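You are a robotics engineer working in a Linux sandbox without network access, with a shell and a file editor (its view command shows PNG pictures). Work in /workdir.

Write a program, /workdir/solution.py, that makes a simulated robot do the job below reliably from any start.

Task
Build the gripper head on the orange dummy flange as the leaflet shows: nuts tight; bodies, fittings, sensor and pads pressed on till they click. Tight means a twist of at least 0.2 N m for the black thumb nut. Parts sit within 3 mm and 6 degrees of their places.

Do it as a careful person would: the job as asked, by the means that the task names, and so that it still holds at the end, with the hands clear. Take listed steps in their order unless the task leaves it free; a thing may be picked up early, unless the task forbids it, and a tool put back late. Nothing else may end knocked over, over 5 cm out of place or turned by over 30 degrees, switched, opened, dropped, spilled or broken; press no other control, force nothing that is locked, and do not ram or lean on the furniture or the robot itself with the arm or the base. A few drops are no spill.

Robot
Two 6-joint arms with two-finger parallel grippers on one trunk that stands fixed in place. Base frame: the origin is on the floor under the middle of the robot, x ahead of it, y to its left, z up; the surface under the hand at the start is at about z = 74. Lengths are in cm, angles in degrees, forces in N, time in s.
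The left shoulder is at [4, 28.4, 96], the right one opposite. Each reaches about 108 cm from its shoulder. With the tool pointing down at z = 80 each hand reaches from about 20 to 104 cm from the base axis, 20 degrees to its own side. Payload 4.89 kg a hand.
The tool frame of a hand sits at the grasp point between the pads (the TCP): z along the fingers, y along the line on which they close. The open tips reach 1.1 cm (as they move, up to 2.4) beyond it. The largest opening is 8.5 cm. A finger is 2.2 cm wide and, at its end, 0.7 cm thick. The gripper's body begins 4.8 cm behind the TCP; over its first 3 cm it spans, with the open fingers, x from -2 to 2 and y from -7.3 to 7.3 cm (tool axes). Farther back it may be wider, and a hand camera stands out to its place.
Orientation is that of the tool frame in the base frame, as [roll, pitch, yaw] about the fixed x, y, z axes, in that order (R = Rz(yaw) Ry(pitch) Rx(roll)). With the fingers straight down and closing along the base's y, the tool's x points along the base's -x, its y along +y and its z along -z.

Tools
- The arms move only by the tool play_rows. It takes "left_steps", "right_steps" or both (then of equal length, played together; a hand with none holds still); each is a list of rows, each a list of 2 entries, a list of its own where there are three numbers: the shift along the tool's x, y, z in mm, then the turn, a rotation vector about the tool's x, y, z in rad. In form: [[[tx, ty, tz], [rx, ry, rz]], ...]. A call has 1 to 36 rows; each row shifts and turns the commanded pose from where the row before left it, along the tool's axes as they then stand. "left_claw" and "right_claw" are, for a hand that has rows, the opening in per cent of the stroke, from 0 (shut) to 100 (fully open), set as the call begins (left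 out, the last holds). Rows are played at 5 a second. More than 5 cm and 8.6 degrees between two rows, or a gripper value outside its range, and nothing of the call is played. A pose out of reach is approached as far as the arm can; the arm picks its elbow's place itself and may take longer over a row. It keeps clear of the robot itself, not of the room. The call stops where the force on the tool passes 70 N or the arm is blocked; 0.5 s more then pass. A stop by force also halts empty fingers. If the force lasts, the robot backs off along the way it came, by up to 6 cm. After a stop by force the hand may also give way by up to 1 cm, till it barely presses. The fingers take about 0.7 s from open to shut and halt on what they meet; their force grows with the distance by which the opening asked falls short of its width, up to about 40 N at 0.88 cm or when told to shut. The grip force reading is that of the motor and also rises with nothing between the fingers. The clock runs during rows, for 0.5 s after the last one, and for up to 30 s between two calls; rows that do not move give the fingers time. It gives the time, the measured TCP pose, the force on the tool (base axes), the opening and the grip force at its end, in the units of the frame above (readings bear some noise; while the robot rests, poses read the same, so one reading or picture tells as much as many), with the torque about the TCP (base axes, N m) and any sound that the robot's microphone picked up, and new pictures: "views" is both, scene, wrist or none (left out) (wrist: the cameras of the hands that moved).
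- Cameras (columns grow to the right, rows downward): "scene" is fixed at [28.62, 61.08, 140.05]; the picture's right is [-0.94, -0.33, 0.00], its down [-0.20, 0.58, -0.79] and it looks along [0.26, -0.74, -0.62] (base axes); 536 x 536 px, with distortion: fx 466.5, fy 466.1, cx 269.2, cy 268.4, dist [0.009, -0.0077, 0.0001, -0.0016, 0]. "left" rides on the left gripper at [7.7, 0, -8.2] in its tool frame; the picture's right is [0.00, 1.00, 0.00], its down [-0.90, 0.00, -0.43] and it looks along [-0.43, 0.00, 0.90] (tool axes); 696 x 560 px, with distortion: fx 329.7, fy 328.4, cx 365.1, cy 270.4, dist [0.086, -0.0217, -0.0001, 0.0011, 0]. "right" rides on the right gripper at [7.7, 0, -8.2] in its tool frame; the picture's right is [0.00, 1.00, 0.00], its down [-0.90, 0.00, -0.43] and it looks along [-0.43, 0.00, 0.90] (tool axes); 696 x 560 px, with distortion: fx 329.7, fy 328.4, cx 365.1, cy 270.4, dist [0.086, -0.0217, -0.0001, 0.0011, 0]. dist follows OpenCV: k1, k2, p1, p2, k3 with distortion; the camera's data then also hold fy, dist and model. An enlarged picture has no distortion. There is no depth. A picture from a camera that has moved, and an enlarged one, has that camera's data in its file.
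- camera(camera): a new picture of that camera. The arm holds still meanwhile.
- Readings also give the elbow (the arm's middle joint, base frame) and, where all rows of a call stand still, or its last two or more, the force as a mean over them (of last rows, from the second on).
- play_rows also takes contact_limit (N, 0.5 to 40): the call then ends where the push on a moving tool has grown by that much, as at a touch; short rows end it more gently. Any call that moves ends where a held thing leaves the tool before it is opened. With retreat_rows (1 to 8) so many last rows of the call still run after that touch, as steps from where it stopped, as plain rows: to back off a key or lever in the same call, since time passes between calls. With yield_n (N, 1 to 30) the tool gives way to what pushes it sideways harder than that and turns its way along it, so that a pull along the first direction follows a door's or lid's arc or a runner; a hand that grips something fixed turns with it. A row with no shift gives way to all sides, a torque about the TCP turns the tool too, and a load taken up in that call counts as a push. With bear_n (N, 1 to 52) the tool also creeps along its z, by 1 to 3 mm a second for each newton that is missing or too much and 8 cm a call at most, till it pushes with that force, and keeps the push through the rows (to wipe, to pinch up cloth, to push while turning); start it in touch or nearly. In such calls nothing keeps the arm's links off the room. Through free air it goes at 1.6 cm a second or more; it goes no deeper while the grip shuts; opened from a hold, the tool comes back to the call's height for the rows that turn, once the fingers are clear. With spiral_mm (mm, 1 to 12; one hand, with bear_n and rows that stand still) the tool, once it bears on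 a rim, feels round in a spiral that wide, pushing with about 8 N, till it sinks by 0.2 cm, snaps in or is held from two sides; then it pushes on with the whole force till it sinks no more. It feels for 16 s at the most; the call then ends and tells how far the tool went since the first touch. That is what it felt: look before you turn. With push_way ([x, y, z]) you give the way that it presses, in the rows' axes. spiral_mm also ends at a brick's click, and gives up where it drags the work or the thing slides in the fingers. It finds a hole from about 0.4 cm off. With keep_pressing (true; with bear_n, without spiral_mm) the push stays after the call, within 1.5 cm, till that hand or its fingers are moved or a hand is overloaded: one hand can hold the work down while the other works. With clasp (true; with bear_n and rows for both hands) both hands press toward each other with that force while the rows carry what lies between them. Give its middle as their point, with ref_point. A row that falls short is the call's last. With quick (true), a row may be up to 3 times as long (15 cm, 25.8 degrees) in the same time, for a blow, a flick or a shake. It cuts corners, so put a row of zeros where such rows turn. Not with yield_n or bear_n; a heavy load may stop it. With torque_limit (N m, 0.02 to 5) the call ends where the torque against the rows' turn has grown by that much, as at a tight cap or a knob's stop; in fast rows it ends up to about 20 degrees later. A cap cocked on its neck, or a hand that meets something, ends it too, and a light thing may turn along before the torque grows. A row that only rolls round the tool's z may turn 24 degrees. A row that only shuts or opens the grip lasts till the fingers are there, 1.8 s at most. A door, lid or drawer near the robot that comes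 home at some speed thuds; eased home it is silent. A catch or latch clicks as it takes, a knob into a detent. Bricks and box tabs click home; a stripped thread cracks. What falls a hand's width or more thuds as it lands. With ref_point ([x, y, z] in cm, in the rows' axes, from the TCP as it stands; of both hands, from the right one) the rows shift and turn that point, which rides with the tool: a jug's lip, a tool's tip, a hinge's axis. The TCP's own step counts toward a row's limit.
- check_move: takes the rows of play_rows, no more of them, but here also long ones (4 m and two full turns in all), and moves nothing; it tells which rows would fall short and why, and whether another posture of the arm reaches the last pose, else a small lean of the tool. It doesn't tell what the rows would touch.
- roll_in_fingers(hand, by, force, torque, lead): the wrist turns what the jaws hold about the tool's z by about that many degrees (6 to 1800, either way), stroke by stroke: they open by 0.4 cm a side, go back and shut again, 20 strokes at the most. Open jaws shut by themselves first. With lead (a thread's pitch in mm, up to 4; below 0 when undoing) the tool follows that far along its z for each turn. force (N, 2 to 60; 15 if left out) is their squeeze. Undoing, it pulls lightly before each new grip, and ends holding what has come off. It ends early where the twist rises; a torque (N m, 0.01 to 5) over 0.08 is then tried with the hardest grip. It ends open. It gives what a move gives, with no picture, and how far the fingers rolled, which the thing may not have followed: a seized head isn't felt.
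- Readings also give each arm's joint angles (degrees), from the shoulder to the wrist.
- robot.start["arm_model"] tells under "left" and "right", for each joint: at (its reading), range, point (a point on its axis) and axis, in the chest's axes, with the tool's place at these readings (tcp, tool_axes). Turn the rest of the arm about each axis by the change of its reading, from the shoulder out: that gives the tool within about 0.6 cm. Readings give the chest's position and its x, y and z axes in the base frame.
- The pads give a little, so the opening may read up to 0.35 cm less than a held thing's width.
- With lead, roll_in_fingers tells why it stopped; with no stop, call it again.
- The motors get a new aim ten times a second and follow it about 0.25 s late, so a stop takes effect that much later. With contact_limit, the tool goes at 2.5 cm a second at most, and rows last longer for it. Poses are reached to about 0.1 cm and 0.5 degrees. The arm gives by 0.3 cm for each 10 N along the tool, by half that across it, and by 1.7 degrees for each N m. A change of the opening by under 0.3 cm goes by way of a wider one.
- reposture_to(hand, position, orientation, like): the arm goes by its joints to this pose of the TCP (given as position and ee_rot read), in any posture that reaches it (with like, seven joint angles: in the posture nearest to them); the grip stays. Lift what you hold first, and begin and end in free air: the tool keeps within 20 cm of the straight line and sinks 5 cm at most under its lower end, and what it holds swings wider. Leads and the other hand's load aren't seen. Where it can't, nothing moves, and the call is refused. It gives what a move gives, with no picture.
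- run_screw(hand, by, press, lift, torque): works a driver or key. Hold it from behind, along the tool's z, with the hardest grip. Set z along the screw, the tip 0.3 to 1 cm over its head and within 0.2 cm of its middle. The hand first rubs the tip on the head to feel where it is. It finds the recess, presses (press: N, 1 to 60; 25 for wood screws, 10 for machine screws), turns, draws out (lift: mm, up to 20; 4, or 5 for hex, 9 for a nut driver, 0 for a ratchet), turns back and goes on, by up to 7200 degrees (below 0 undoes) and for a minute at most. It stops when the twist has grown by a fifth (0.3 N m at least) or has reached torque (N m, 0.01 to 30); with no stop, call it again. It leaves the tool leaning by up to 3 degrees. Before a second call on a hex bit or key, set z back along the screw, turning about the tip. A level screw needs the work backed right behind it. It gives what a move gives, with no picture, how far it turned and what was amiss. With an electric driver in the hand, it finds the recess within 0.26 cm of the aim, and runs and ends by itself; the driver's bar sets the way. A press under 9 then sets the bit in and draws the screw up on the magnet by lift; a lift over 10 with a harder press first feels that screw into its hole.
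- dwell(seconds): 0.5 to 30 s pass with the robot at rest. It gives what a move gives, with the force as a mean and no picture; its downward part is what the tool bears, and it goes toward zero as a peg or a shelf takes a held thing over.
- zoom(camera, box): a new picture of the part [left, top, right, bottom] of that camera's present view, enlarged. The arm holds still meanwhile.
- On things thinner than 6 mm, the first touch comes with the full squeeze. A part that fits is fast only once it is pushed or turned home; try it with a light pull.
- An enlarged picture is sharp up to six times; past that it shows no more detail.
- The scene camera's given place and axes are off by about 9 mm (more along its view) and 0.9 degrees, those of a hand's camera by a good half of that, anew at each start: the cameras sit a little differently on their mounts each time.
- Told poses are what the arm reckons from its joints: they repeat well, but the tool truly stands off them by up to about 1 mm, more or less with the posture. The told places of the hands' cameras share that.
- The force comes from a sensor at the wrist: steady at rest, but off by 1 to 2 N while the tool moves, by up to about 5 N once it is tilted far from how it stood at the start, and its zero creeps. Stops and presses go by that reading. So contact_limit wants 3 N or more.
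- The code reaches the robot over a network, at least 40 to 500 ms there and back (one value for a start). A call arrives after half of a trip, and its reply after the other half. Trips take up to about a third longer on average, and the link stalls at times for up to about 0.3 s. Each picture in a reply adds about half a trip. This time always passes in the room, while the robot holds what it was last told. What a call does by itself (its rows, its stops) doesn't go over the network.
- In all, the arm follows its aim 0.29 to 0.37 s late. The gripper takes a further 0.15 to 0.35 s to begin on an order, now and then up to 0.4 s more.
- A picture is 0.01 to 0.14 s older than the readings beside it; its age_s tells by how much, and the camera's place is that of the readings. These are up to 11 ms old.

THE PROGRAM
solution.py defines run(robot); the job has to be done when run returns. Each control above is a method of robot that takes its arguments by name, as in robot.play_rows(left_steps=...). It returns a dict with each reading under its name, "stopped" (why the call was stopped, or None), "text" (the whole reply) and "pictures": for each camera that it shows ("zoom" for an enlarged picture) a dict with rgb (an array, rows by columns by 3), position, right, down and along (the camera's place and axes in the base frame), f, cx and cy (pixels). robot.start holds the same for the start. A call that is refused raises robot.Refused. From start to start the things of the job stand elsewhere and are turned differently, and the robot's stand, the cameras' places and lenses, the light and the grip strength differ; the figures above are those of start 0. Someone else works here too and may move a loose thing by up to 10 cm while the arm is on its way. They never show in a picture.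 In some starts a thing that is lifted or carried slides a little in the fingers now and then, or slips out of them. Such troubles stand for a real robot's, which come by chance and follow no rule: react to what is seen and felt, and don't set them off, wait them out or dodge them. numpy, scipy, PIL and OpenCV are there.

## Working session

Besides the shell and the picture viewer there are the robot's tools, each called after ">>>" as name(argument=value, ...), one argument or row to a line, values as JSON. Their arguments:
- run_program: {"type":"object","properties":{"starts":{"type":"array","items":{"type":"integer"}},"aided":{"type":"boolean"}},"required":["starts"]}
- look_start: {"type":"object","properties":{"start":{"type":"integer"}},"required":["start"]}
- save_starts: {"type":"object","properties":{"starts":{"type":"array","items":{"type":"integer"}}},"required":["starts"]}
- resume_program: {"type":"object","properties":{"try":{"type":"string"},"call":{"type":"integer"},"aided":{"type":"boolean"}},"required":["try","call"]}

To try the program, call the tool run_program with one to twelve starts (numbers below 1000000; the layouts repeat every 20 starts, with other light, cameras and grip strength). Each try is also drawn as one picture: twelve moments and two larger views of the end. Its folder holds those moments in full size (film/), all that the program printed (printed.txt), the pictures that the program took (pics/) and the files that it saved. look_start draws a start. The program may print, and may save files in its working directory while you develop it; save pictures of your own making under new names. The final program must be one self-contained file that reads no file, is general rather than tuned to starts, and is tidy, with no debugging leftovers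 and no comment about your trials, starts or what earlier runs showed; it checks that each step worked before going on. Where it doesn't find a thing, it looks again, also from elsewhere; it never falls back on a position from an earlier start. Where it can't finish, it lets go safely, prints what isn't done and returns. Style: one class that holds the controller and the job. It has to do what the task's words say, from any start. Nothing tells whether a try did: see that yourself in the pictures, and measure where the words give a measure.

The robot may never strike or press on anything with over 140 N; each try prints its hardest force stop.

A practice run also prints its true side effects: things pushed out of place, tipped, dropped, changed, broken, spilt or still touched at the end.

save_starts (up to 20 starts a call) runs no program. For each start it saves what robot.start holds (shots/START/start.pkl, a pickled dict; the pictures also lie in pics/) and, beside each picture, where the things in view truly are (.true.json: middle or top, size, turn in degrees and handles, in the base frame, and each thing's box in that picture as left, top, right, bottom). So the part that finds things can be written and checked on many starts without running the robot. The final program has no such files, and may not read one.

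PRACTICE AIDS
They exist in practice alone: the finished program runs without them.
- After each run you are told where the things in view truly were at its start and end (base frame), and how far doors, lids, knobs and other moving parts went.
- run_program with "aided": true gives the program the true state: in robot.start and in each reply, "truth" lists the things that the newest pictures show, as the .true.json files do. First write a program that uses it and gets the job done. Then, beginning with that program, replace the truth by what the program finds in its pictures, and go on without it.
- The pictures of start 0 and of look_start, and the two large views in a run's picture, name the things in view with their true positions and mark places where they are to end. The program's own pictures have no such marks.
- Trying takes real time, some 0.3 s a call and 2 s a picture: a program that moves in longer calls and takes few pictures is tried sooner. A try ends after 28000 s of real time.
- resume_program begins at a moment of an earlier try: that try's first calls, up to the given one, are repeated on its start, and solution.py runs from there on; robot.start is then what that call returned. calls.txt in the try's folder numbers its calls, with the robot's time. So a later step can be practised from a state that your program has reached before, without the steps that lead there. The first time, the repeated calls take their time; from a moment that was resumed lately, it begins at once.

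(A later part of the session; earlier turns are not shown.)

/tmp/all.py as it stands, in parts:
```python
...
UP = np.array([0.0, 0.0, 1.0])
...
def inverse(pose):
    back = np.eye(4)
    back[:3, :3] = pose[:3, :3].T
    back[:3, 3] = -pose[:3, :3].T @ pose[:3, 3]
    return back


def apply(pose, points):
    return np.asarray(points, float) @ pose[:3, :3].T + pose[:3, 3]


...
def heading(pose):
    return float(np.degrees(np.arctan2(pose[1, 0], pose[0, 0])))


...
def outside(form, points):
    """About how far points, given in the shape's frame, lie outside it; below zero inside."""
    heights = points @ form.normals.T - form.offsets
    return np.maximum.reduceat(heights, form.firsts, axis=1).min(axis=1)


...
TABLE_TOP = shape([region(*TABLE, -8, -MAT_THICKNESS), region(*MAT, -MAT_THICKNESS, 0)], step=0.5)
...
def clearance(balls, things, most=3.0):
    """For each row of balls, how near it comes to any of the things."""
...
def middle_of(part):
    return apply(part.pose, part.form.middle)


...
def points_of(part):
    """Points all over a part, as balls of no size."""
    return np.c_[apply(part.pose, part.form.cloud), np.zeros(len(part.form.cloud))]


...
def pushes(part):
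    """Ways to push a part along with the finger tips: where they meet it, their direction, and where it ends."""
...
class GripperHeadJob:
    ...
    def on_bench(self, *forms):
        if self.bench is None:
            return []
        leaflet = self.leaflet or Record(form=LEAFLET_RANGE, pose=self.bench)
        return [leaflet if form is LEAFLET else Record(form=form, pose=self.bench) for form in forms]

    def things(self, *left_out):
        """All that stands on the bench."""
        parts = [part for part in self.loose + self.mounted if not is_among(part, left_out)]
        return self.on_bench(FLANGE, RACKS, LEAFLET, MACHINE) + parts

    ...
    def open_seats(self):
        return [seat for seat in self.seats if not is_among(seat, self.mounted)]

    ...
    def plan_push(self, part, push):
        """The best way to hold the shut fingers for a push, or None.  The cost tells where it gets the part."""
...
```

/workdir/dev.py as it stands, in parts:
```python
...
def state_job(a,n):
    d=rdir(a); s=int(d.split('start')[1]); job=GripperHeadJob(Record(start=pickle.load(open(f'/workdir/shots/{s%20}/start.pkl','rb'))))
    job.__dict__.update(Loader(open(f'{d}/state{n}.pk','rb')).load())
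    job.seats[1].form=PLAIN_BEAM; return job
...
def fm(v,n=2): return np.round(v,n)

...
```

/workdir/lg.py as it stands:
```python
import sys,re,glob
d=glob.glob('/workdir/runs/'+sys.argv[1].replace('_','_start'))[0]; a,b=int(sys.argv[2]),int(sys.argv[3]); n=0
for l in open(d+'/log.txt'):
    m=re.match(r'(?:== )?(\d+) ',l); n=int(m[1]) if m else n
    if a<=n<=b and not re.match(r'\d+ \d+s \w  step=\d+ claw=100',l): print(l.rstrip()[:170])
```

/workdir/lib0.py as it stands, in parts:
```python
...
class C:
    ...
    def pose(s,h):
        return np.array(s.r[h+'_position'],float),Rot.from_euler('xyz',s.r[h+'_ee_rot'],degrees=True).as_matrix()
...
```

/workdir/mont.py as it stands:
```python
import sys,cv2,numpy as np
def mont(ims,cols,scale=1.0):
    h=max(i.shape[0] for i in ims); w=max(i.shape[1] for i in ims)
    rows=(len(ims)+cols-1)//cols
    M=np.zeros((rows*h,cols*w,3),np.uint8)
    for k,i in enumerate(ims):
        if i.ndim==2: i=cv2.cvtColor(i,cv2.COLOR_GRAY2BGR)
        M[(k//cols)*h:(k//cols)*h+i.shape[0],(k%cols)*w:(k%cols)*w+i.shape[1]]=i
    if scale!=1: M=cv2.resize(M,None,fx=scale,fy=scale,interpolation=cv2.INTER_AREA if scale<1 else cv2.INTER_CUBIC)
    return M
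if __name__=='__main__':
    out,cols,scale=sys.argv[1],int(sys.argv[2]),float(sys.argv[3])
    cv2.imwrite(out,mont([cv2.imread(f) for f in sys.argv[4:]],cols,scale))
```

```bash
cd /workdir; cat src/20_models.py; cat t_chain.py dev.py; ls runs/023_start142 runs/023_start142/pics | head -80
```

```text
# ---------------------------------------------------------------------------------- the bench and parts
# The bench frame lies on the mat under the flange's middle: x away from the robot, y along the flange.
# A part's frame lies in the middle of its underside, with z up as it is mounted.

MAT_LEVEL = 74.2
MAT_THICKNESS = 0.2
MAT = (-25.3, 10.68, -41.97, 38.48)
TABLE = (-26.94, 32.78, -42.9, 100.0)
STUD, STUD_TOP, POST, PORT, SLOT = 2.8, 8.37, 12.2, 7.4, 1.6
DISC_TOP, PLATE_TOP, BEAM_TOP = 4.5, 5.32, 6.72
NUT_LEAD = 0.17  # a little more than the thread's pitch, so that the nut is pushed on lightly
BOTH = (-1, 1)


def region(x0, x1, y0, y1, z0, z1):
    return block(x1 - x0, y1 - y0, z0, z1, None, (x0 + x1) / 2, (y0 + y1) / 2)


def pin(diameter, z0, z1, tip, x=0.0, y=0.0):
    return [rod(diameter, z0, z1 - 0.13, "steel", x, y, 12), rod(diameter, z1 - 0.13, z1, "steel", x, y, 12, tip)]


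def bore(diameter, height, x=0.0):
    """The two mouths of a hole that goes right through."""
    return [circle(diameter, height, x), circle(diameter, 0, x)[::-1]]


FLANGE = shape(
    [block(7.97, 30.94, 0, 0.87, "orange"), rod(5.24, 0.87, 3.61, "black", sides=28),
     rod(7.79, 3.61, DISC_TOP, "steel", sides=48)]
    + [rod(2.14, 0.87, 5.27, "black", y=side * POST) for side in BOTH]
    + [piece for side in BOTH for piece in pin(0.6, DISC_TOP, STUD_TOP, 0.4, y=side * STUD)],
    [circle(0.87, 1.0, a * 2.9, b * 14.3, 12) for a in BOTH for b in BOTH], 0.3)
RACKS = shape(
    [block(3.2, 14, 0, 1.5, None, -6, -27.5), block(3.6, 17, 0, 1.5, None, 3, -27.5)],
    [circle(0.9, 1.5, -6, -27.5 + 5 * k) for k in (-1, 0, 1)]
    + [rectangle(0.95, 1.74, 1.5, 3, -27.5 + 4.5 * k) for k in (-1.5, -0.5, 0.5, 1.5)], 0.4)
LEAFLET = shape([solid(rectangle(17, 42, 0, 20.25, -7), rectangle(0.3, 42, 25.5, 28.5, -7), None),
                 region(11.75, 31.1, -28, 14, -0.2, 0)], step=0.6)
LEAFLET_RANGE = shape([solid(rectangle(20, 54, 0, 20.7, -6), rectangle(2, 54, 25.5, 28.5, -6), None)], step=60)
MACHINE = shape([region(-5.7, 20.5, 39.9, 70, -0.2, 13), region(-7, -5.7, 41.6, 54, 4.5, 9),
                 region(-1.4, 19, 41.6, 62.5, 13, 23), region(0.6, 19, 41.6, 48, 23, 38)], step=3)
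WALL = shape([region(-120, 120, -80, -48, -74, 150)], step=60)
TABLE_TOP = shape([region(*TABLE, -8, -MAT_THICKNESS), region(*MAT, -MAT_THICKNESS, 0)], step=0.5)

BEAM_PIECES = [block(30, 3.62, 0, 1.38, "steel")] + [
    piece for side in BOTH for off in (-1.1, 1.1) for piece in pin(0.5, 1.38, 2.29, 0.3, side * POST + off)]
BEAM_HOLES = [mouth for x in (-PORT, -STUD, 0, STUD, PORT) for mouth in bore(0.67 if abs(x) == STUD else 0.79, 1.38, x)]
BEAM_STRIPES = [apply(turn("z", yaw) @ turn("x", 90), rectangle(29.6, 0.39, 1.83, y=0.69)) for yaw in (0, 180)]
PLAIN_BEAM = shape(BEAM_PIECES, BEAM_HOLES, 0.25)  # for fine measuring, which the stripes' close lines would mislead
BODY_SIDE_MARKS = [rectangle(0.62, 5.04, 2, -2.31), circle(0.6, 2, -1, -1.7, 12), circle(0.6, 2, -1, 1.7, 12)]

FORMS = {
    "plate": shape([block(8.4, 4.8, 0, 0.8, "brown")], bore(0.68, 0.8, -STUD) + bore(0.68, 0.8, STUD)),
    "beam": shape(BEAM_PIECES, BEAM_HOLES + BEAM_STRIPES, 0.25),
    "nut": shape([rod(1.6, 0, 0.45, "black"), rod(2.42, 0.45, 1.47, "black", sides=32)], bore(0.66, 1.47), 0.15),
    "body": shape(
        [block(3.97, 5.38, 0, 2.98, "black")],
        [rectangle(1.74, 0.93, 2.98, 0, side * SLOT) for side in BOTH]
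        + [circle(0.58, 0, 1.1 * side)[::-1] for side in BOTH]
        + [apply(turn("z", yaw) @ turn("y", 90), mark) for yaw in (0, 180) for mark in BODY_SIDE_MARKS], 0.17),
    "fitting": shape(
        [rod(0.8, 0, 1, "steel", sides=16), rod(1.73, 1, 1.58, "steel", sides=6), rod(1.39, 1.58, 2.36, "steel"),
         rod(1.58, 2.36, 3.63, "blue"), rod(1.58, 3.63, 3.76, "blue", tip=1.35)], [circle(0.62, 3.76, sides=12)], 0.15),
    "sensor": shape(
        [rod(0.8, 0, 1, "steel", sides=16), rod(1.84, 1, 1.27, "steel", sides=6), rod(1.19, 1.27, 3.01, "steel"),
         rod(1.32, 3.01, 6.02, "yellow"), rod(1.32, 6.02, 6.12, "yellow", tip=1.12)], step=0.15),
    "jaw": shape(
        [block(1.6, 0.8, 0, 1.38, "steel"), block(2.19, 1.29, 1.38, 1.9, "steel"), block(1.6, 0.8, 1.9, 4.41, "steel"),
         solid(rectangle(1.6, 0.8, 4.41), rectangle(1.37, 0.57, 4.54), "steel")], step=0.15),
    "pad": shape(
        [solid(rectangle(2.16, 1.36, 0), rectangle(2.3, 1.5, 0.07), "orange"), block(2.3, 1.5, 0.07, 2.11, "orange"),
         solid(rectangle(2.3, 1.5, 2.11), rectangle(2.16, 1.36, 2.18), "orange")],
        [rectangle(1.7, 0.9, 0)[::-1]], 0.15),
}

BEAM_OVER = shift(z=1.38) @ turn("x", 180)
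PAD_TUMBLES = [shift(z=1.09) @ turn("y", 90 * quarter) @ shift(z=-1.09) for quarter in range(4)]
HEXAGONAL = ("fitting", "sensor")
BROAD = [FLANGE, RACKS, FORMS["plate"], FORMS["beam"], PLAIN_BEAM, FORMS["body"]]

# How each kind can rest or lean, upright first, and after how many degrees round the vertical it then looks the same.
RESTS = {kind: [(turn(axis, degrees), period) for axis, degrees, period in rests] for kind, rests in {
    "plate": [("x", 0, 180), ("x", 25, 360), ("x", 55, 360), ("y", 25, 360)],
    "beam": [("x", 0, 180), ("x", 45, 360), ("x", 90, 360), ("x", 151, 360)],
    "nut": [("x", 0, 1), ("x", 180, 1), ("x", 90, 360), ("x", 48, 360)],
    "body": [("x", 0, 180), ("x", 180, 180), ("x", 90, 360), ("y", 90, 360)],
    "fitting": [("x", 0, 60), ("x", 180, 60), ("x", 89, 360)],
    "sensor": [("x", 0, 60), ("x", 91.5, 360)],
    "jaw": [("x", 0, 180), ("x", 95.7, 360), ("y", 96.8, 360)],
    "pad": [("x", 0, 180), ("x", 180, 180), ("x", 90, 360), ("y", 90, 360)],
}.items()}
LEANS = [(turn("x", degrees), 360) for degrees in (25, 55, 125)]


# ------------------------------------------------------------------------------------ the hand and arm

STROKE = 8.5
TOOL_DOWN = turn("y", 180)
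CAMERA_MOUNT = shift(7.67, 0, -8.1) @ turn("z", 90) @ turn("x", -25.5)
STAND = shape([region(-30, 17, -56, 56, 0, 80)], step=60)


def tip_reach(gap):
    """How far the finger tips stand beyond the TCP at an opening; the fingers swing on links."""
    return float(np.sqrt(5.75 ** 2 - (gap / 2 - 0.57) ** 2) - 3.3)


def hand_shape(gap):
    """The hand as its own camera sees it, a little larger than it is."""
    tip, pieces = tip_reach(gap), [block(5, 15, -12, -5.8)]
    for side in BOTH:
        inner = gap / 2 - 0.06
        pieces += [solid(rectangle(2.5, 2.0, tip - 4, 0, side * (inner + 1.0)),
                         rectangle(2.5, 1.1, tip + 0.15, 0, side * (inner + 0.55)), None),
                   block(4.2, 4.2, -9, tip - 3.7, y=side * (inner + 1.8))]
    return shape(pieces, step=5)


def hand_balls(gap):
    """The hand as balls (x, y, z, radius) in the tool frame; the pads are points on their faces."""
    tip, half = tip_reach(gap), gap / 2
    finger = [(x, half + y, tip - z, 0) for x in np.linspace(-1.1, 1.1, 5) for y in (0, 0.75)
              for z in (0, 0.5, 1.1, 1.8, 2.7, 3.6)]
    finger += [(x, half + y, tip - z, 0.6) for x in (-0.4, 0.4) for y, z in ((0.65, 2.2), (0.8, 3.2))]
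    finger += [(x, half + y, tip - z, 0.75) for x in (-1.25, 0, 1.25) for y, z in ((0.8, 4.5), (1.7, 4.7), (2.5, 5.1))]
    finger += [(x, half / 2 + 1, tip / 2 - 6.1, 1) for x in (-1, 1)]
    finger += [(0, half / 2 + 4.2, tip - 7.3, 1.4), (0, 5.8, 1.8 * tip - 10.7, 1.4), (0, 2.5, -8.6, 2.5)]
    body = [(0, 0, -10.3, 4.1), (0, 0, -13.5, 4.4), (0, 0, -17, 4.4), (0, 0, -21, 4.4), (0, 0, -26.2, 4.4),
            (8.3, 0, -9.4, 2.4), (5.5, 0, -11, 1.6)]
    return np.vstack([finger, np.array(finger) * [1, -1, 1, 1], body])


def arm_of(start, hand):
    """The lengths of an arm, from the robot's model of it."""
    model = start["arm_model"][hand]
    points = np.array(model["point"]) @ np.array(start["chest axes"]) + start["chest position"]
    across = np.array(model["axis"][1]) @ np.array(start["chest axes"])
    offsets = (points - points[0]) @ across
    flat = points - offsets[:, None] * across
    tcp = np.array(model["tcp"]) @ np.array(start["chest axes"]) + start["chest position"]
    pointing = np.array(model["tool_axes"])[2] @ np.array(start["chest axes"])
    length = abs((tcp - points[5]) @ pointing)
    return Record(base=points[0], upper=np.linalg.norm(flat[3] - flat[0]), fore=np.linalg.norm(flat[4] - flat[3]),
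                  shoulder=offsets[1], offset=offsets[5], hand=length,
                  wrist=np.linalg.norm(tcp - length * pointing - points[5]))


def postures(arm, tools):
    """For a stack of tool poses: whether the arm reaches them, its links as balls, and the wrist's angles."""
    pointing = tools[:, :3, 2]
    centre = tools[:, :3, 3] - arm.hand * pointing
    offset = centre - arm.base
    radius = np.maximum(np.hypot(offset[:, 0], offset[:, 1]), 20)
    swing = np.arctan2(offset[:, 1], offset[:, 0]) - np.arcsin(arm.offset / radius)
    ahead = np.c_[np.cos(swing), np.sin(swing), 0 * swing]
    across = np.cross(UP, ahead)
    link = unit(np.cross(pointing, across))
    wrist = centre - arm.wrist * link - arm.offset * across
    out, up = np.einsum("ij,ij->i", wrist - arm.base, ahead), wrist[:, 2] - arm.base[2]
    cosine = (out ** 2 + up ** 2 - arm.upper ** 2 - arm.fore ** 2) / (2 * arm.upper * arm.fore)
    bend = np.arccos(np.clip(cosine, -1, 1))
    rise = np.arctan2(up, out) + np.arctan2(arm.fore * np.sin(bend), arm.upper + arm.fore * np.cos(bend))
    elbow = arm.base + arm.upper * (np.cos(rise)[:, None] * ahead + np.sin(rise)[:, None] * UP)
    spin = np.degrees(np.arctan2(-np.einsum("ij,ij->i", tools[:, :3, 1], link),
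                                 -np.einsum("ij,ij->i", tools[:, :3, 0], link)))
    reached = ((bend > np.radians(16)) & (bend < np.radians(153)) & (np.abs(spin) < 168) & (out > 8)
               & (np.abs(np.einsum("ij,ij->i", pointing, across)) < 0.88) & (rise < np.radians(175)))
    inward = np.sign(arm.offset) * across
    links = [(elbow + (wrist - elbow) * t, 4.0) for t in np.linspace(0, 1, 9)]
    links += [(wrist + k * inward, 4.2) for k in (-2, 3, 8, 12.5)]
    links += [(centre - k * link, 4.2) for k in (0, 4, 8, 12)]
    links += [(elbow + k * inward, 5.8) for k in (2, 8, 14)]
    links += [(arm.base + arm.shoulder * across + (elbow - arm.base) * t, 5.5) for t in np.linspace(0, 0.9, 7)]
    links += [(arm.base + 0 * elbow + k * UP, 6.5) for k in (-12, -6, 1)]
    balls = np.stack([np.c_[place, np.full(len(tools), size)] for place, size in links], axis=1)
    return Record(reached=reached, balls=balls, spin=spin, swing=np.degrees(swing), bend=np.degrees(bend))


def carried(tools, balls):
    """Balls given in the tool frame, placed at each of the tool poses."""
    centres = balls[:, :3] @ tools[:, :3, :3].transpose(0, 2, 1) + tools[:, None, :3, 3]
    return np.concatenate([centres, np.broadcast_to(balls[:, 3:], centres.shape[:2] + (1,))], axis=2)


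def balls_apart(some, others):
    """For each row, the least gap between two sets of balls."""
    centres = np.linalg.norm(some[:, :, None, :3] - others[:, None, :, :3], axis=3)
    return (centres - some[:, :, None, 3] - others[:, None, :, 3]).min(axis=(1, 2))


def clearance(balls, things, most=3.0):
    """For each row of balls, how near it comes to any of the things."""
    flat = balls.reshape(-1, 4)
    free = np.full(len(flat), float(most))
    x, y, z, radius = np.ascontiguousarray(flat.T)
    reach = radius + most
    for thing in things:
        corners = apply(thing.pose, thing.form.corners)
        low, high = corners.min(0), corners.max(0)
        near = np.flatnonzero((z - reach < high[2]) & (y + reach > low[1]) & (y - reach < high[1]))
        near = near[(x[near] + reach[near] > low[0]) & (x[near] - reach[near] < high[0])]
        for chunk in np.array_split(near, 1 + len(near) // 20000) if len(near) else ():
            gaps = outside(thing.form, apply(inverse(thing.pose), flat[chunk, :3])) - radius[chunk]
            free[chunk] = np.minimum(free[chunk], gaps)
    return free.reshape(balls.shape[:-1]).min(axis=-1)


def tool_pose(position, yaw=0.0, tilt=(0.0, 0.0)):
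    """The tool pointing down, turned by yaw and then tilted by a level rotation vector."""
    return twist([*position, *np.radians(tilt), 0]) @ turn("z", yaw) @ TOOL_DOWN


def drawn_back(tools, length):
    """Tool poses moved back along their fingers."""
    return tools @ shift(z=-length)


def raised(tools, length):
    """Tool poses moved up as steeply as they can go along their finger pads."""
    moved = tools.copy()
    moved[..., :3, 3] += length * unit(UP - tools[..., :3, 1] * tools[..., 2:3, 1])
    return moved


def tool_numbers(arm, tool):
    """Position, yaw and tilt of a tool pose; the yaw counts whole turns as the wrist does."""
    axis = np.cross(-UP, tool[:3, 2])
    tilt = unit(axis)[:2] * np.arccos(np.clip(-tool[2, 2], -1, 1))
    yaw = heading(inverse(twist([0, 0, 0, *tilt, 0])) @ tool @ TOOL_DOWN)
    posture = postures(arm, tool[None])
    yaw += 360 * round((posture.swing[0] + posture.spin[0] - yaw) / 360)
    return np.r_[tool[:3, 3], yaw, np.degrees(tilt)]


def sweep(start, end, step=1.5, degrees=5.0):
    """The tool poses on the way between two sets of tool numbers, the first left out."""
    way = end - start
    count = int(np.ceil(max(np.linalg.norm(way[:3]) / step, np.linalg.norm(way[3:]) / degrees, 1)))
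    return np.array([tool_pose(q[:3], q[3], q[4:]) for q in start + way * np.arange(1, count + 1)[:, None] / count])
from dev import *
for a in sys.argv[1:]:
    r,n=a.split(':'); job=state_job(r,n); seat=job.open_seats()[0]; B=inverse(job.bench)
    print(a,[(p.kind,fm(apply(B,middle_of(p)),1),round(lean(p.pose)),round(heading(p.pose))) for p in job.loose if p.kind==seat.kind],job.missing()); chain(job)
import pickle,glob,os,sys,json,time
SRC=''.join(open(f).read() for f in sorted(glob.glob('/workdir/'+os.environ.get('SRC','src')+'/*.py'))); open('/tmp/all.py','w').write(SRC); exec(compile(SRC,'/tmp/all.py','exec'))
from mont import mont
np.set_printoptions(precision=3,suppress=True,linewidth=200)
def L(n): return pickle.load(open('/workdir/runs/'+n+'.pkl','rb'))
def draw(view,things,scale=1,crop=None,col=(255,0,255),base=None):
    im=np.clip(view.rgb[...,::-1],0,255).astype(np.uint8).copy() if base is None else base
    if scale!=1 and base is None: im=cv2.resize(im,None,fx=scale,fy=scale,interpolation=2)
    for t in things:
        try: o=outline(view,t.form,t.pose,[x for x in things if x is not t])
        except Exception as e: continue
        for p in o.pixels: cv2.circle(im,tuple(np.rint(((p+.5)*scale-.5)*16).astype(int).tolist()),12,col,-1,cv2.LINE_AA,4)
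    return im
def load_log(d):
    log=pickle.load(open(f'{d}/log.pk','rb'))
    for e in log: e['pic']['rgb']=cv2.imdecode(e['pic']['rgb'],1)
    return log
def mkview(e,corr=np.eye(4)):
    tool=told_camera(e['pic'])@inverse(CAMERA_MOUNT)
    v=view_of(e['pic'],corr,[Record(form=hand_shape(e['gap']),pose=tool)]); v.tool=tool; v.hand=e['hand']; v.tag=e['tag']; return v
KN={'brown adapter plate':'plate','gripper beam':'beam','steel jaw':'jaw','black thumb nut':'nut','black gripper body':'body','blue air fitting':'fitting','orange finger pad':'pad'}
def truth(s): return [(KN.get(t['name'],t['name']),np.array(t['centre']),t['yaw'],t['tilt']) for t in json.load(open(f'/workdir/shots/{s%20}/pics/000_scene.true.json'))['things']]
def DEBUG(*a): pass
def survey(d):
    cal=pickle.load(open('/workdir/cal.pk','rb'))[d]; log=load_log(d)
    V=[mkview(e,cal[e['hand']][1]) for e in log if e['tag']=='survey']
    bs=[cal[h][0] for h in HANDS]
    bench=shift(*np.mean([b[:2,3] for b in bs],0),MAT_LEVEL)@turn('z',np.mean([heading(b) for b in bs]))
    return V,bench,[Record(form=f,pose=pickle.load(open('/workdir/leaf.pk','rb'))[d] if f is LEAFLET else bench) for f in (FLANGE,RACKS,LEAFLET,MACHINE)]
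def show(v,form,pose,others=(),size=260,label=''):
    line=outline(v,form,pose,others); c=project(v,apply(pose,form.middle)); sc=pixels_per_cm(v,apply(pose,form.middle)); r=min(form.radius,5)*sc*1.15; k=size/2/r
    M=np.array([[k,0,size/2-k*c[0]],[0,k,size/2-k*c[1]]]); im=cv2.warpAffine(np.clip(v.rgb[...,::-1],0,255).astype(np.uint8),M,(size,size),flags=2)
    if len(line.index)>7:
        slack=1+.025*sc; m,cl=nearest_edges(v,line,1.5*slack); f=np.sqrt(cl)*np.exp(-(m/slack)**4)
        for p,q in zip(line.pixels@M[:,:2].T+M[:,2],f): cv2.circle(im,tuple(np.rint(p*16).astype(int).tolist()),14,(0,int(255*q),int(255*(1-q))),-1,cv2.LINE_AA,4)
    cv2.putText(im,label,(3,14),0,.5,(0,255,255),1); return im
def offline_job(d):
    s=int(d.split('start')[1]); st=pickle.load(open(f'/workdir/shots/{s%20}/start.pkl','rb'))
    job=GripperHeadJob(Record(start=st)); cal=pickle.load(open('/workdir/cal.pk','rb'))[d]
    m=np.mean([cal[h][0] for h in HANDS],0); job.bench=shift(*m[:2,3],MAT_LEVEL)@turn('z',heading(m)); job.flanges={h:cal[h][0] for h in HANDS}
    job.leaflet=Record(form=LEAFLET,pose=pickle.load(open('/workdir/leaf.pk','rb'))[d]); job.choose_rests()
    job.loose=[Record(kind=k,form=FORMS[k],pose=p) for k,p in pickle.load(open(d+'/parts.pk','rb'))]
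    return job
def slope(T): return 180-lean(T)

_x=open('/workdir/x_log.py').read(); exec(_x[_x.index('NAMED ='):_x.index('def save_state')])
def NOTE(*a): pass
def PLAN(*a): pass
def rdir(a): return glob.glob('/workdir/runs/'+a.replace('_','_start'))[0]
def state_job(a,n):
    d=rdir(a); s=int(d.split('start')[1]); job=GripperHeadJob(Record(start=pickle.load(open(f'/workdir/shots/{s%20}/start.pkl','rb'))))
    job.__dict__.update(Loader(open(f'{d}/state{n}.pk','rb')).load())
    job.seats[1].form=PLAIN_BEAM; return job
def run_views(a,numbers):
    d=rdir(a); log=pickle.load(open(d+'/log.pk','rb')); N=pickle.load(open(d+'/notes.pk','rb')); out=[]
    for k in numbers:
        e=log[k]; v=mkview(dict(e,pic=dict(e['pic'],rgb=cv2.imdecode(e['pic']['rgb'],1))),N['corr'][e['hand']]); v.truth=e.get('truth'); v.number=k; out.append(v)
    return out
def P(*a): print(*a)
def fm(v,n=2): return np.round(v,n)

def sh(seat,pl): return pl and f'{pl.part.kind} {pl.hand} cost {pl.cost:.0f} w {pl.width}/{pl.span} slopes {180 - lean(pl.take):.0f},{180 - lean(pl.put):.0f} grip {fm(inverse(pl.grip)[:3,3],1)}' + (f' DETOUR {fm(middle_of(pl.goal),0)} lean {lean(pl.goal.pose):.0f}' if pl.goal is not seat else '')
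def chain(job,steps=5):
    seat=job.open_seats()[0]
    for i in range(steps):
        t=time.time(); pl=job.choose(seat)
        if not pl:
            pl=cheapest(job.plan_push(part,p) for part in job.loose if part.kind==seat.kind for p in pushes(part))
            print('     push',pl and (round(pl.cost),fm(pl.start[:3,3],1),fm(pl.end[:3,3],1),round(slope(pl.start))),f'{time.time()-t:.0f}s',flush=True); return
        print('    ',sh(seat,pl),f'{time.time()-t:.0f}s',flush=True)
        if pl.goal is seat: return
        job.forget(pl.part); job.loose.append(pl.goal)
        if pl.goal.kind in FLAT and lean(pl.goal.pose)<60: pl.goal.pose=resting(pl.goal.form,turn('z',heading(pl.goal.pose)),np.r_[middle_of(pl.goal)[:2],MAT_LEVEL])
runs/023_start142:
calls.txt
film
film.png
log.pk
log.txt
notes.pk
pics
printed.txt
solution.py
state42.pk
state49.pk
state56.pk
state63.pk

runs/023_start142/pics:
000_left.json
000_left.png
000_right.json
000_right.png
000_scene.json
000_scene.png
004_zoom.json
004_zoom.png
007_zoom.json
007_zoom.png
009_zoom.json
009_zoom.png
012_zoom.json
012_zoom.png
014_zoom.json
014_zoom.png
017_zoom.json
017_zoom.png
019_zoom.json
019_zoom.png
022_zoom.json
022_zoom.png
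024_zoom.json
024_zoom.png
027_zoom.json
027_zoom.png
029_zoom.json
029_zoom.png
033_zoom.json
033_zoom.png
036_zoom.json
036_zoom.png
039_zoom.json
039_zoom.png
041_zoom.json
041_zoom.png
044_zoom.json
044_zoom.png
046_zoom.json
046_zoom.png
049_zoom.json
049_zoom.png
051_zoom.json
051_zoom.png
054_zoom.json
054_zoom.png
058_zoom.json
058_zoom.png
068_zoom.json
068_zoom.png
070_zoom.json
070_zoom.png
073_zoom.json
073_zoom.png
077_zoom.json
077_zoom.png
079_zoom.json
079_zoom.png
082_zoom.json
082_zoom.png
```

View /workdir/runs/023_start142/pics/070_zoom.png

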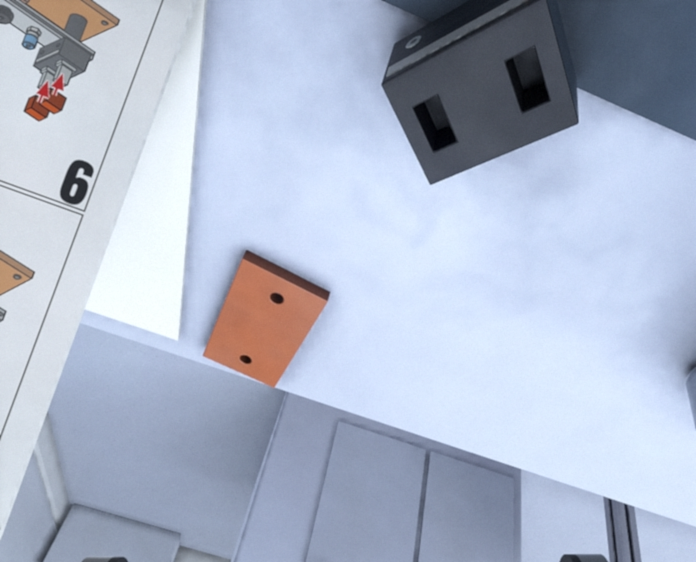

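```bash
cd /workdir; cat > t_p.py <<'E'
from dev import *
job=state_job('023_142',56); seat=job.open_seats()[0]; B=inverse(job.bench)
part=[p for p in job.loose if p.kind=='plate'][0]
print(job.bench[:3,3], apply(B,middle_of(part)), apply(B,job.leaflet.pose[:3,3]),heading(job.leaflet.pose), apply(inverse(job.leaflet.pose),middle_of(part)))
print(clearance(points_of(part),job.things(part)))
for push in pushes(part):
    t=time.time()
    from_edge = -outside(TABLE_TOP, apply(inverse(job.bench), [middle_of(push.moved)]) * [1, 1, 0] - 4 * UP)[0]
    points = points_of(push.moved) + [0, 0, 0.1, 0]
    c=clearance(points, job.things(*job.loose) + job.on_bench(TABLE_TOP))
    pl=job.plan_push(part,push)
    print(fm(push.way[:2],1),fm(push.point[:2],1),round(from_edge,1),round(float(c),2),pl and round(pl.cost,0) if pl and np.isfinite(pl.cost) else pl and 'inf')
E
OMP_NUM_THREADS=1 python t_p.py
```

```text
[ 47.031 -12.022  74.2  ] [27.362 18.712  0.2  ] [-0.     0.007  0.38 ] -0.0031796592394874915 [27.404 18.644  0.031]
1.597816498839224
[1. 0.] [70.1  6.6] 1.4 0.1 None
[1. 0.] [69.9  4.5] 2.4 0.1 None
[1. 0.] [70.5  8.8] 2.5 -0.01 None
[0.9 0.5] [70.6  4.4] 2.0 0.1 None
[0.9 0.5] [75.7  3.7] 3.5 0.1 None
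[0.9 0.5] [70.1  7.8] 3.1 0.1 inf
[0.5 0.9] [73.1  4.3] 3.4 0.1 None
[0.5 0.9] [76.6  3.7] 3.8 0.1 None
[0.5 0.9] [69.7  5.1] 3.2 0.1 inf
[0. 1.] [74.4  4.1] 3.8 0.1 None
[0. 1.] [77.6  3.6] 3.8 0.1 None
[0. 1.] [71.3  4.6] 3.8 0.1 None
[-0.5  0.9] [76.1  3.7] 3.8 0.1 None
[-0.5  0.9] [78.9  5.6] 3.8 0.1 None
[-0.5  0.9] [71.9  4.4] 3.8 0.1 None
[-0.9  0.5] [78.5  4.3] 3.8 0.1 None
[-0.9  0.5] [78.9  7.1] 3.8 0.1 None
[-0.9  0.5] [74.1  3.8] 3.8 0.1 None
[-1.  0.] [78.8  6.6] 3.8 0.1 None
[-1.  0.] [79.   8.8] 3.8 0.1 None
[-1.  0.] [78.4  4.5] 3.8 0.1 None
[-0.9 -0.5] [78.2  8.8] 3.8 -0.4 None
[-0.9 -0.5] [73.2  9.5] 3.8 -0.1 None
[-0.9 -0.5] [78.8  5.5] 3.8 0.1 None
[-0.5 -0.9] [75.8  9. ] 3.8 -0.56 None
[-0.5 -0.9] [72.3  9.5] 3.8 -0.52 None
[-0.5 -0.9] [79.2  8.2] 3.8 -0.55 None
[-0. -1.] [74.4  9.1] 3.8 -0.56 None
[-0. -1.] [71.3  9.6] 3.8 -0.54 None
[-0. -1.] [77.6  8.6] 3.8 -0.56 None
[ 0.5 -0.9] [72.7  9.6] 3.4 -0.56 None
[ 0.5 -0.9] [70.   7.7] 3.5 -0.15 None
[ 0.5 -0.9] [77.   8.9] 3.8 -0.22 None
[ 0.9 -0.5] [70.4  9. ] 1.9 0.1 None
[ 0.9 -0.5] [70.   6.2] 2.6 0.1 None
[ 0.9 -0.5] [74.8  9.5] 3.7 -0.04 inf
```

```bash
cd /workdir; ls runs/023_start153/state4* runs/023_start159/state9* runs/023_start159/state8*; python lg.py 023_153 435 475; python lg.py 023_159 880 925
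```

```text
runs/023_start153/state406.pk
runs/023_start153/state419.pk
runs/023_start153/state42.pk
runs/023_start153/state433.pk
runs/023_start153/state450.pk
runs/023_start153/state464.pk
runs/023_start153/state471.pk
runs/023_start159/state854.pk
runs/023_start159/state938.pk
runs/023_start159/state968.pk
436 1091s r  step=1 [66.5 -32.2 86.5] F[1.4 0.0 1.4] g2.60
437 1095s r  cont=5 step=15 [66.5 -32.2 79.0] F[1.1 -1.1 1.1] g2.60
438 1097s r  step=1 claw=0.0 [66.5 -32.2 79.0] F[0.6 -0.7 0.8] g0.80
439 1101s r  cont=20 step=8 [66.5 -32.2 86.4] F[0.8 -0.4 -0.4] g0.80
440 1104s r  step=13 [65.4 -24.2 92.3] F[1.0 -1.0 -0.2] g0.80
    * slid jaw v116 d [-0.11 -0.00 0.25] r [-0.1 2.0 0.1] e 0.76 x 0.96 c 1.00 L 12
    * host body v116 d [-0.06 0.01 -0.05] r [-0.0 -0.2 0.1] e 0.92 x 0.88 c 1.00 L 39
442 1108s r  cont=6 step=6 [65.4 -24.4 89.5] F[1.3 -0.8 0.7] g0.80
    * held jaw v117 d [0.03 0.01 -0.02] r [-0.0 0.3 0.0] e 0.71 x 0.87 c 1.00 L 12
    * host body v117 d [-0.07 0.02 -0.06] r [-0.0 -0.2 0.1] e 0.79 x 0.87 c 1.00 L 34
444 1110s r  cont=6 step=2 [65.5 -24.1 89.2] F[1.1 -0.5 0.6] g0.80
    * held jaw v118 d [0.03 0.01 -0.02] r [-0.1 0.2 0.0] e 0.74 x 0.87 c 1.00 L 11
    * host body v118 d [-0.08 0.02 -0.04] r [0.0 -0.0 0.0] e 0.84 x 0.85 c 1.00 L 33
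446 1114s r  cont=4 step=19 off[-0.06 0.03 1.27] F[0.3 -0.1 0.3] g0.80 STOP row 12: the force
447 1119s r  cont=7 step=22 off[-0.10 0.03 0.02] F[1.6 -0.3 2.2] g0.80 STOP row 19: the force
448 1120s r  step=1 claw=18.82 off[-0.10 0.03 0.02] F[0.8 -0.2 0.8] g1.60
449 1123s r  cont=20 step=6 off[-0.16 0.02 4.98] F[1.1 -0.4 -0.4] g1.60
    * done jaw v119 d [0.03 0.02 -0.05] r [0.0 0.1 -0.3] e 0.96 x 0.96 c 1.00 L 18
== 450 jaw jaw lean 0 right cost 39 w 0.8 slopes 30,30 from [64.2 -49.7 76.5]
451 1129s r  step=11 claw=30.59 [67.4 -46.5 85.6] F[0.8 -1.8 1.3] g2.60
    * take jaw v120 d [0.04 0.03 -0.08] r [-1.8 0.2 1.0] e 0.58 x 0.90 c 1.00 L 15
453 1130s r  step=1 [67.6 -46.6 85.7] F[0.4 -1.6 1.2] g2.60
454 1134s r  cont=5 step=16 [64.8 -49.1 79.2] F[0.2 -1.8 1.8] g2.60
455 1136s r  step=1 claw=0.0 [64.8 -49.1 79.2] F[0.9 -1.6 1.8] g0.80
456 1140s r  cont=20 step=8 [64.8 -49.1 86.7] F[0.9 -2.5 1.3] g0.80
457 1147s r  step=27 [68.8 1.1 92.6] F[0.7 -2.0 0.3] g0.80
    * held jaw v121 d [0.01 0.03 0.02] r [0.0 0.2 0.0] e 0.78 x 0.78 c 1.00 L 8
    * host body v121 d [-0.04 0.09 -0.06] r [0.3 0.0 -0.6] e 0.98 x 0.92 c 1.00 L 14
459 1150s r  cont=6 step=6 [68.5 1.1 89.2] F[0.5 -2.2 0.3] g0.80
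    * held jaw v122 d [0.01 0.02 0.01] r [0.0 0.2 0.0] e 0.79 x 0.73 c 1.00 L 8
    * host body v122 d [-0.03 0.10 -0.08] r [0.3 0.0 -0.5] e 0.96 x 0.88 c 1.00 L 13
461 1155s r  cont=4 step=19 off[-0.05 -0.03 0.19] F[0.7 -2.0 1.6] g0.80 STOP row 19: the force
462 1157s r  step=1 claw=18.82 off[-0.05 -0.03 0.19] F[0.6 -1.9 0.6] g1.60
463 1160s r  cont=20 step=6 off[-0.06 -0.04 5.16] F[1.2 -1.5 0.7] g1.60
    * done jaw v123 d [0.10 -0.03 -0.09] r [-0.0 0.0 0.1] e 0.97 x 0.93 c 1.00 L 15
== 464 jaw None
!! the part cannot be reached
465 1185s r  cont=20 step=5 [68.5 1.2 96.6] F[0.4 -1.8 0.4] g1.60
== 471 jaw None
!! the part cannot be reached
Traceback (most recent call last):
  File "solution.py", line 2040, in build
    step(seat)
    ~~~~^^^^^^
  File "solution.py", line 2031, in advance
    raise Setback("the part cannot be reached" if parts else "no such part is found")
<run_path>.Setback: the part cannot be reached

During handling of the above exception, another exception occurred:

Traceback (most recent call last):
  File "solution.py", line 2171, in run
    job.run()
    ~~~~~~~^^
  File "solution.py", line 2076, in run
    self.build(seat, self.advance)
    ~~~~~~~~~~^^^^^^^^^^^^^^^^^^^^
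  File "solution.py", line 2043, in build
    P("!!", setback)
    ~^^^^^^^^^^^^^^^
  File "solution.py", line 2097, in P
    if LOG.bad.count(k) > 5: save_state(); raise RuntimeError('dev abort')
                                           ^^^^^^^^^^^^^^^^^^^^^^^^^^^^^^^
RuntimeError: dev abort

   socket 4 [(90, np.float64(50.8)), (95, np.float64(-0.4)), (90, np.float64(45.9)), (85, np.float64(-4.4))]
899 2482s r  step=15 [50.0 -40.1 124.1] F[0.1 -0.4 -2.3] g8.53
908 2531s l  step=14 [50.0 39.9 124.1] F[1.0 -0.7 0.6] g8.53
```

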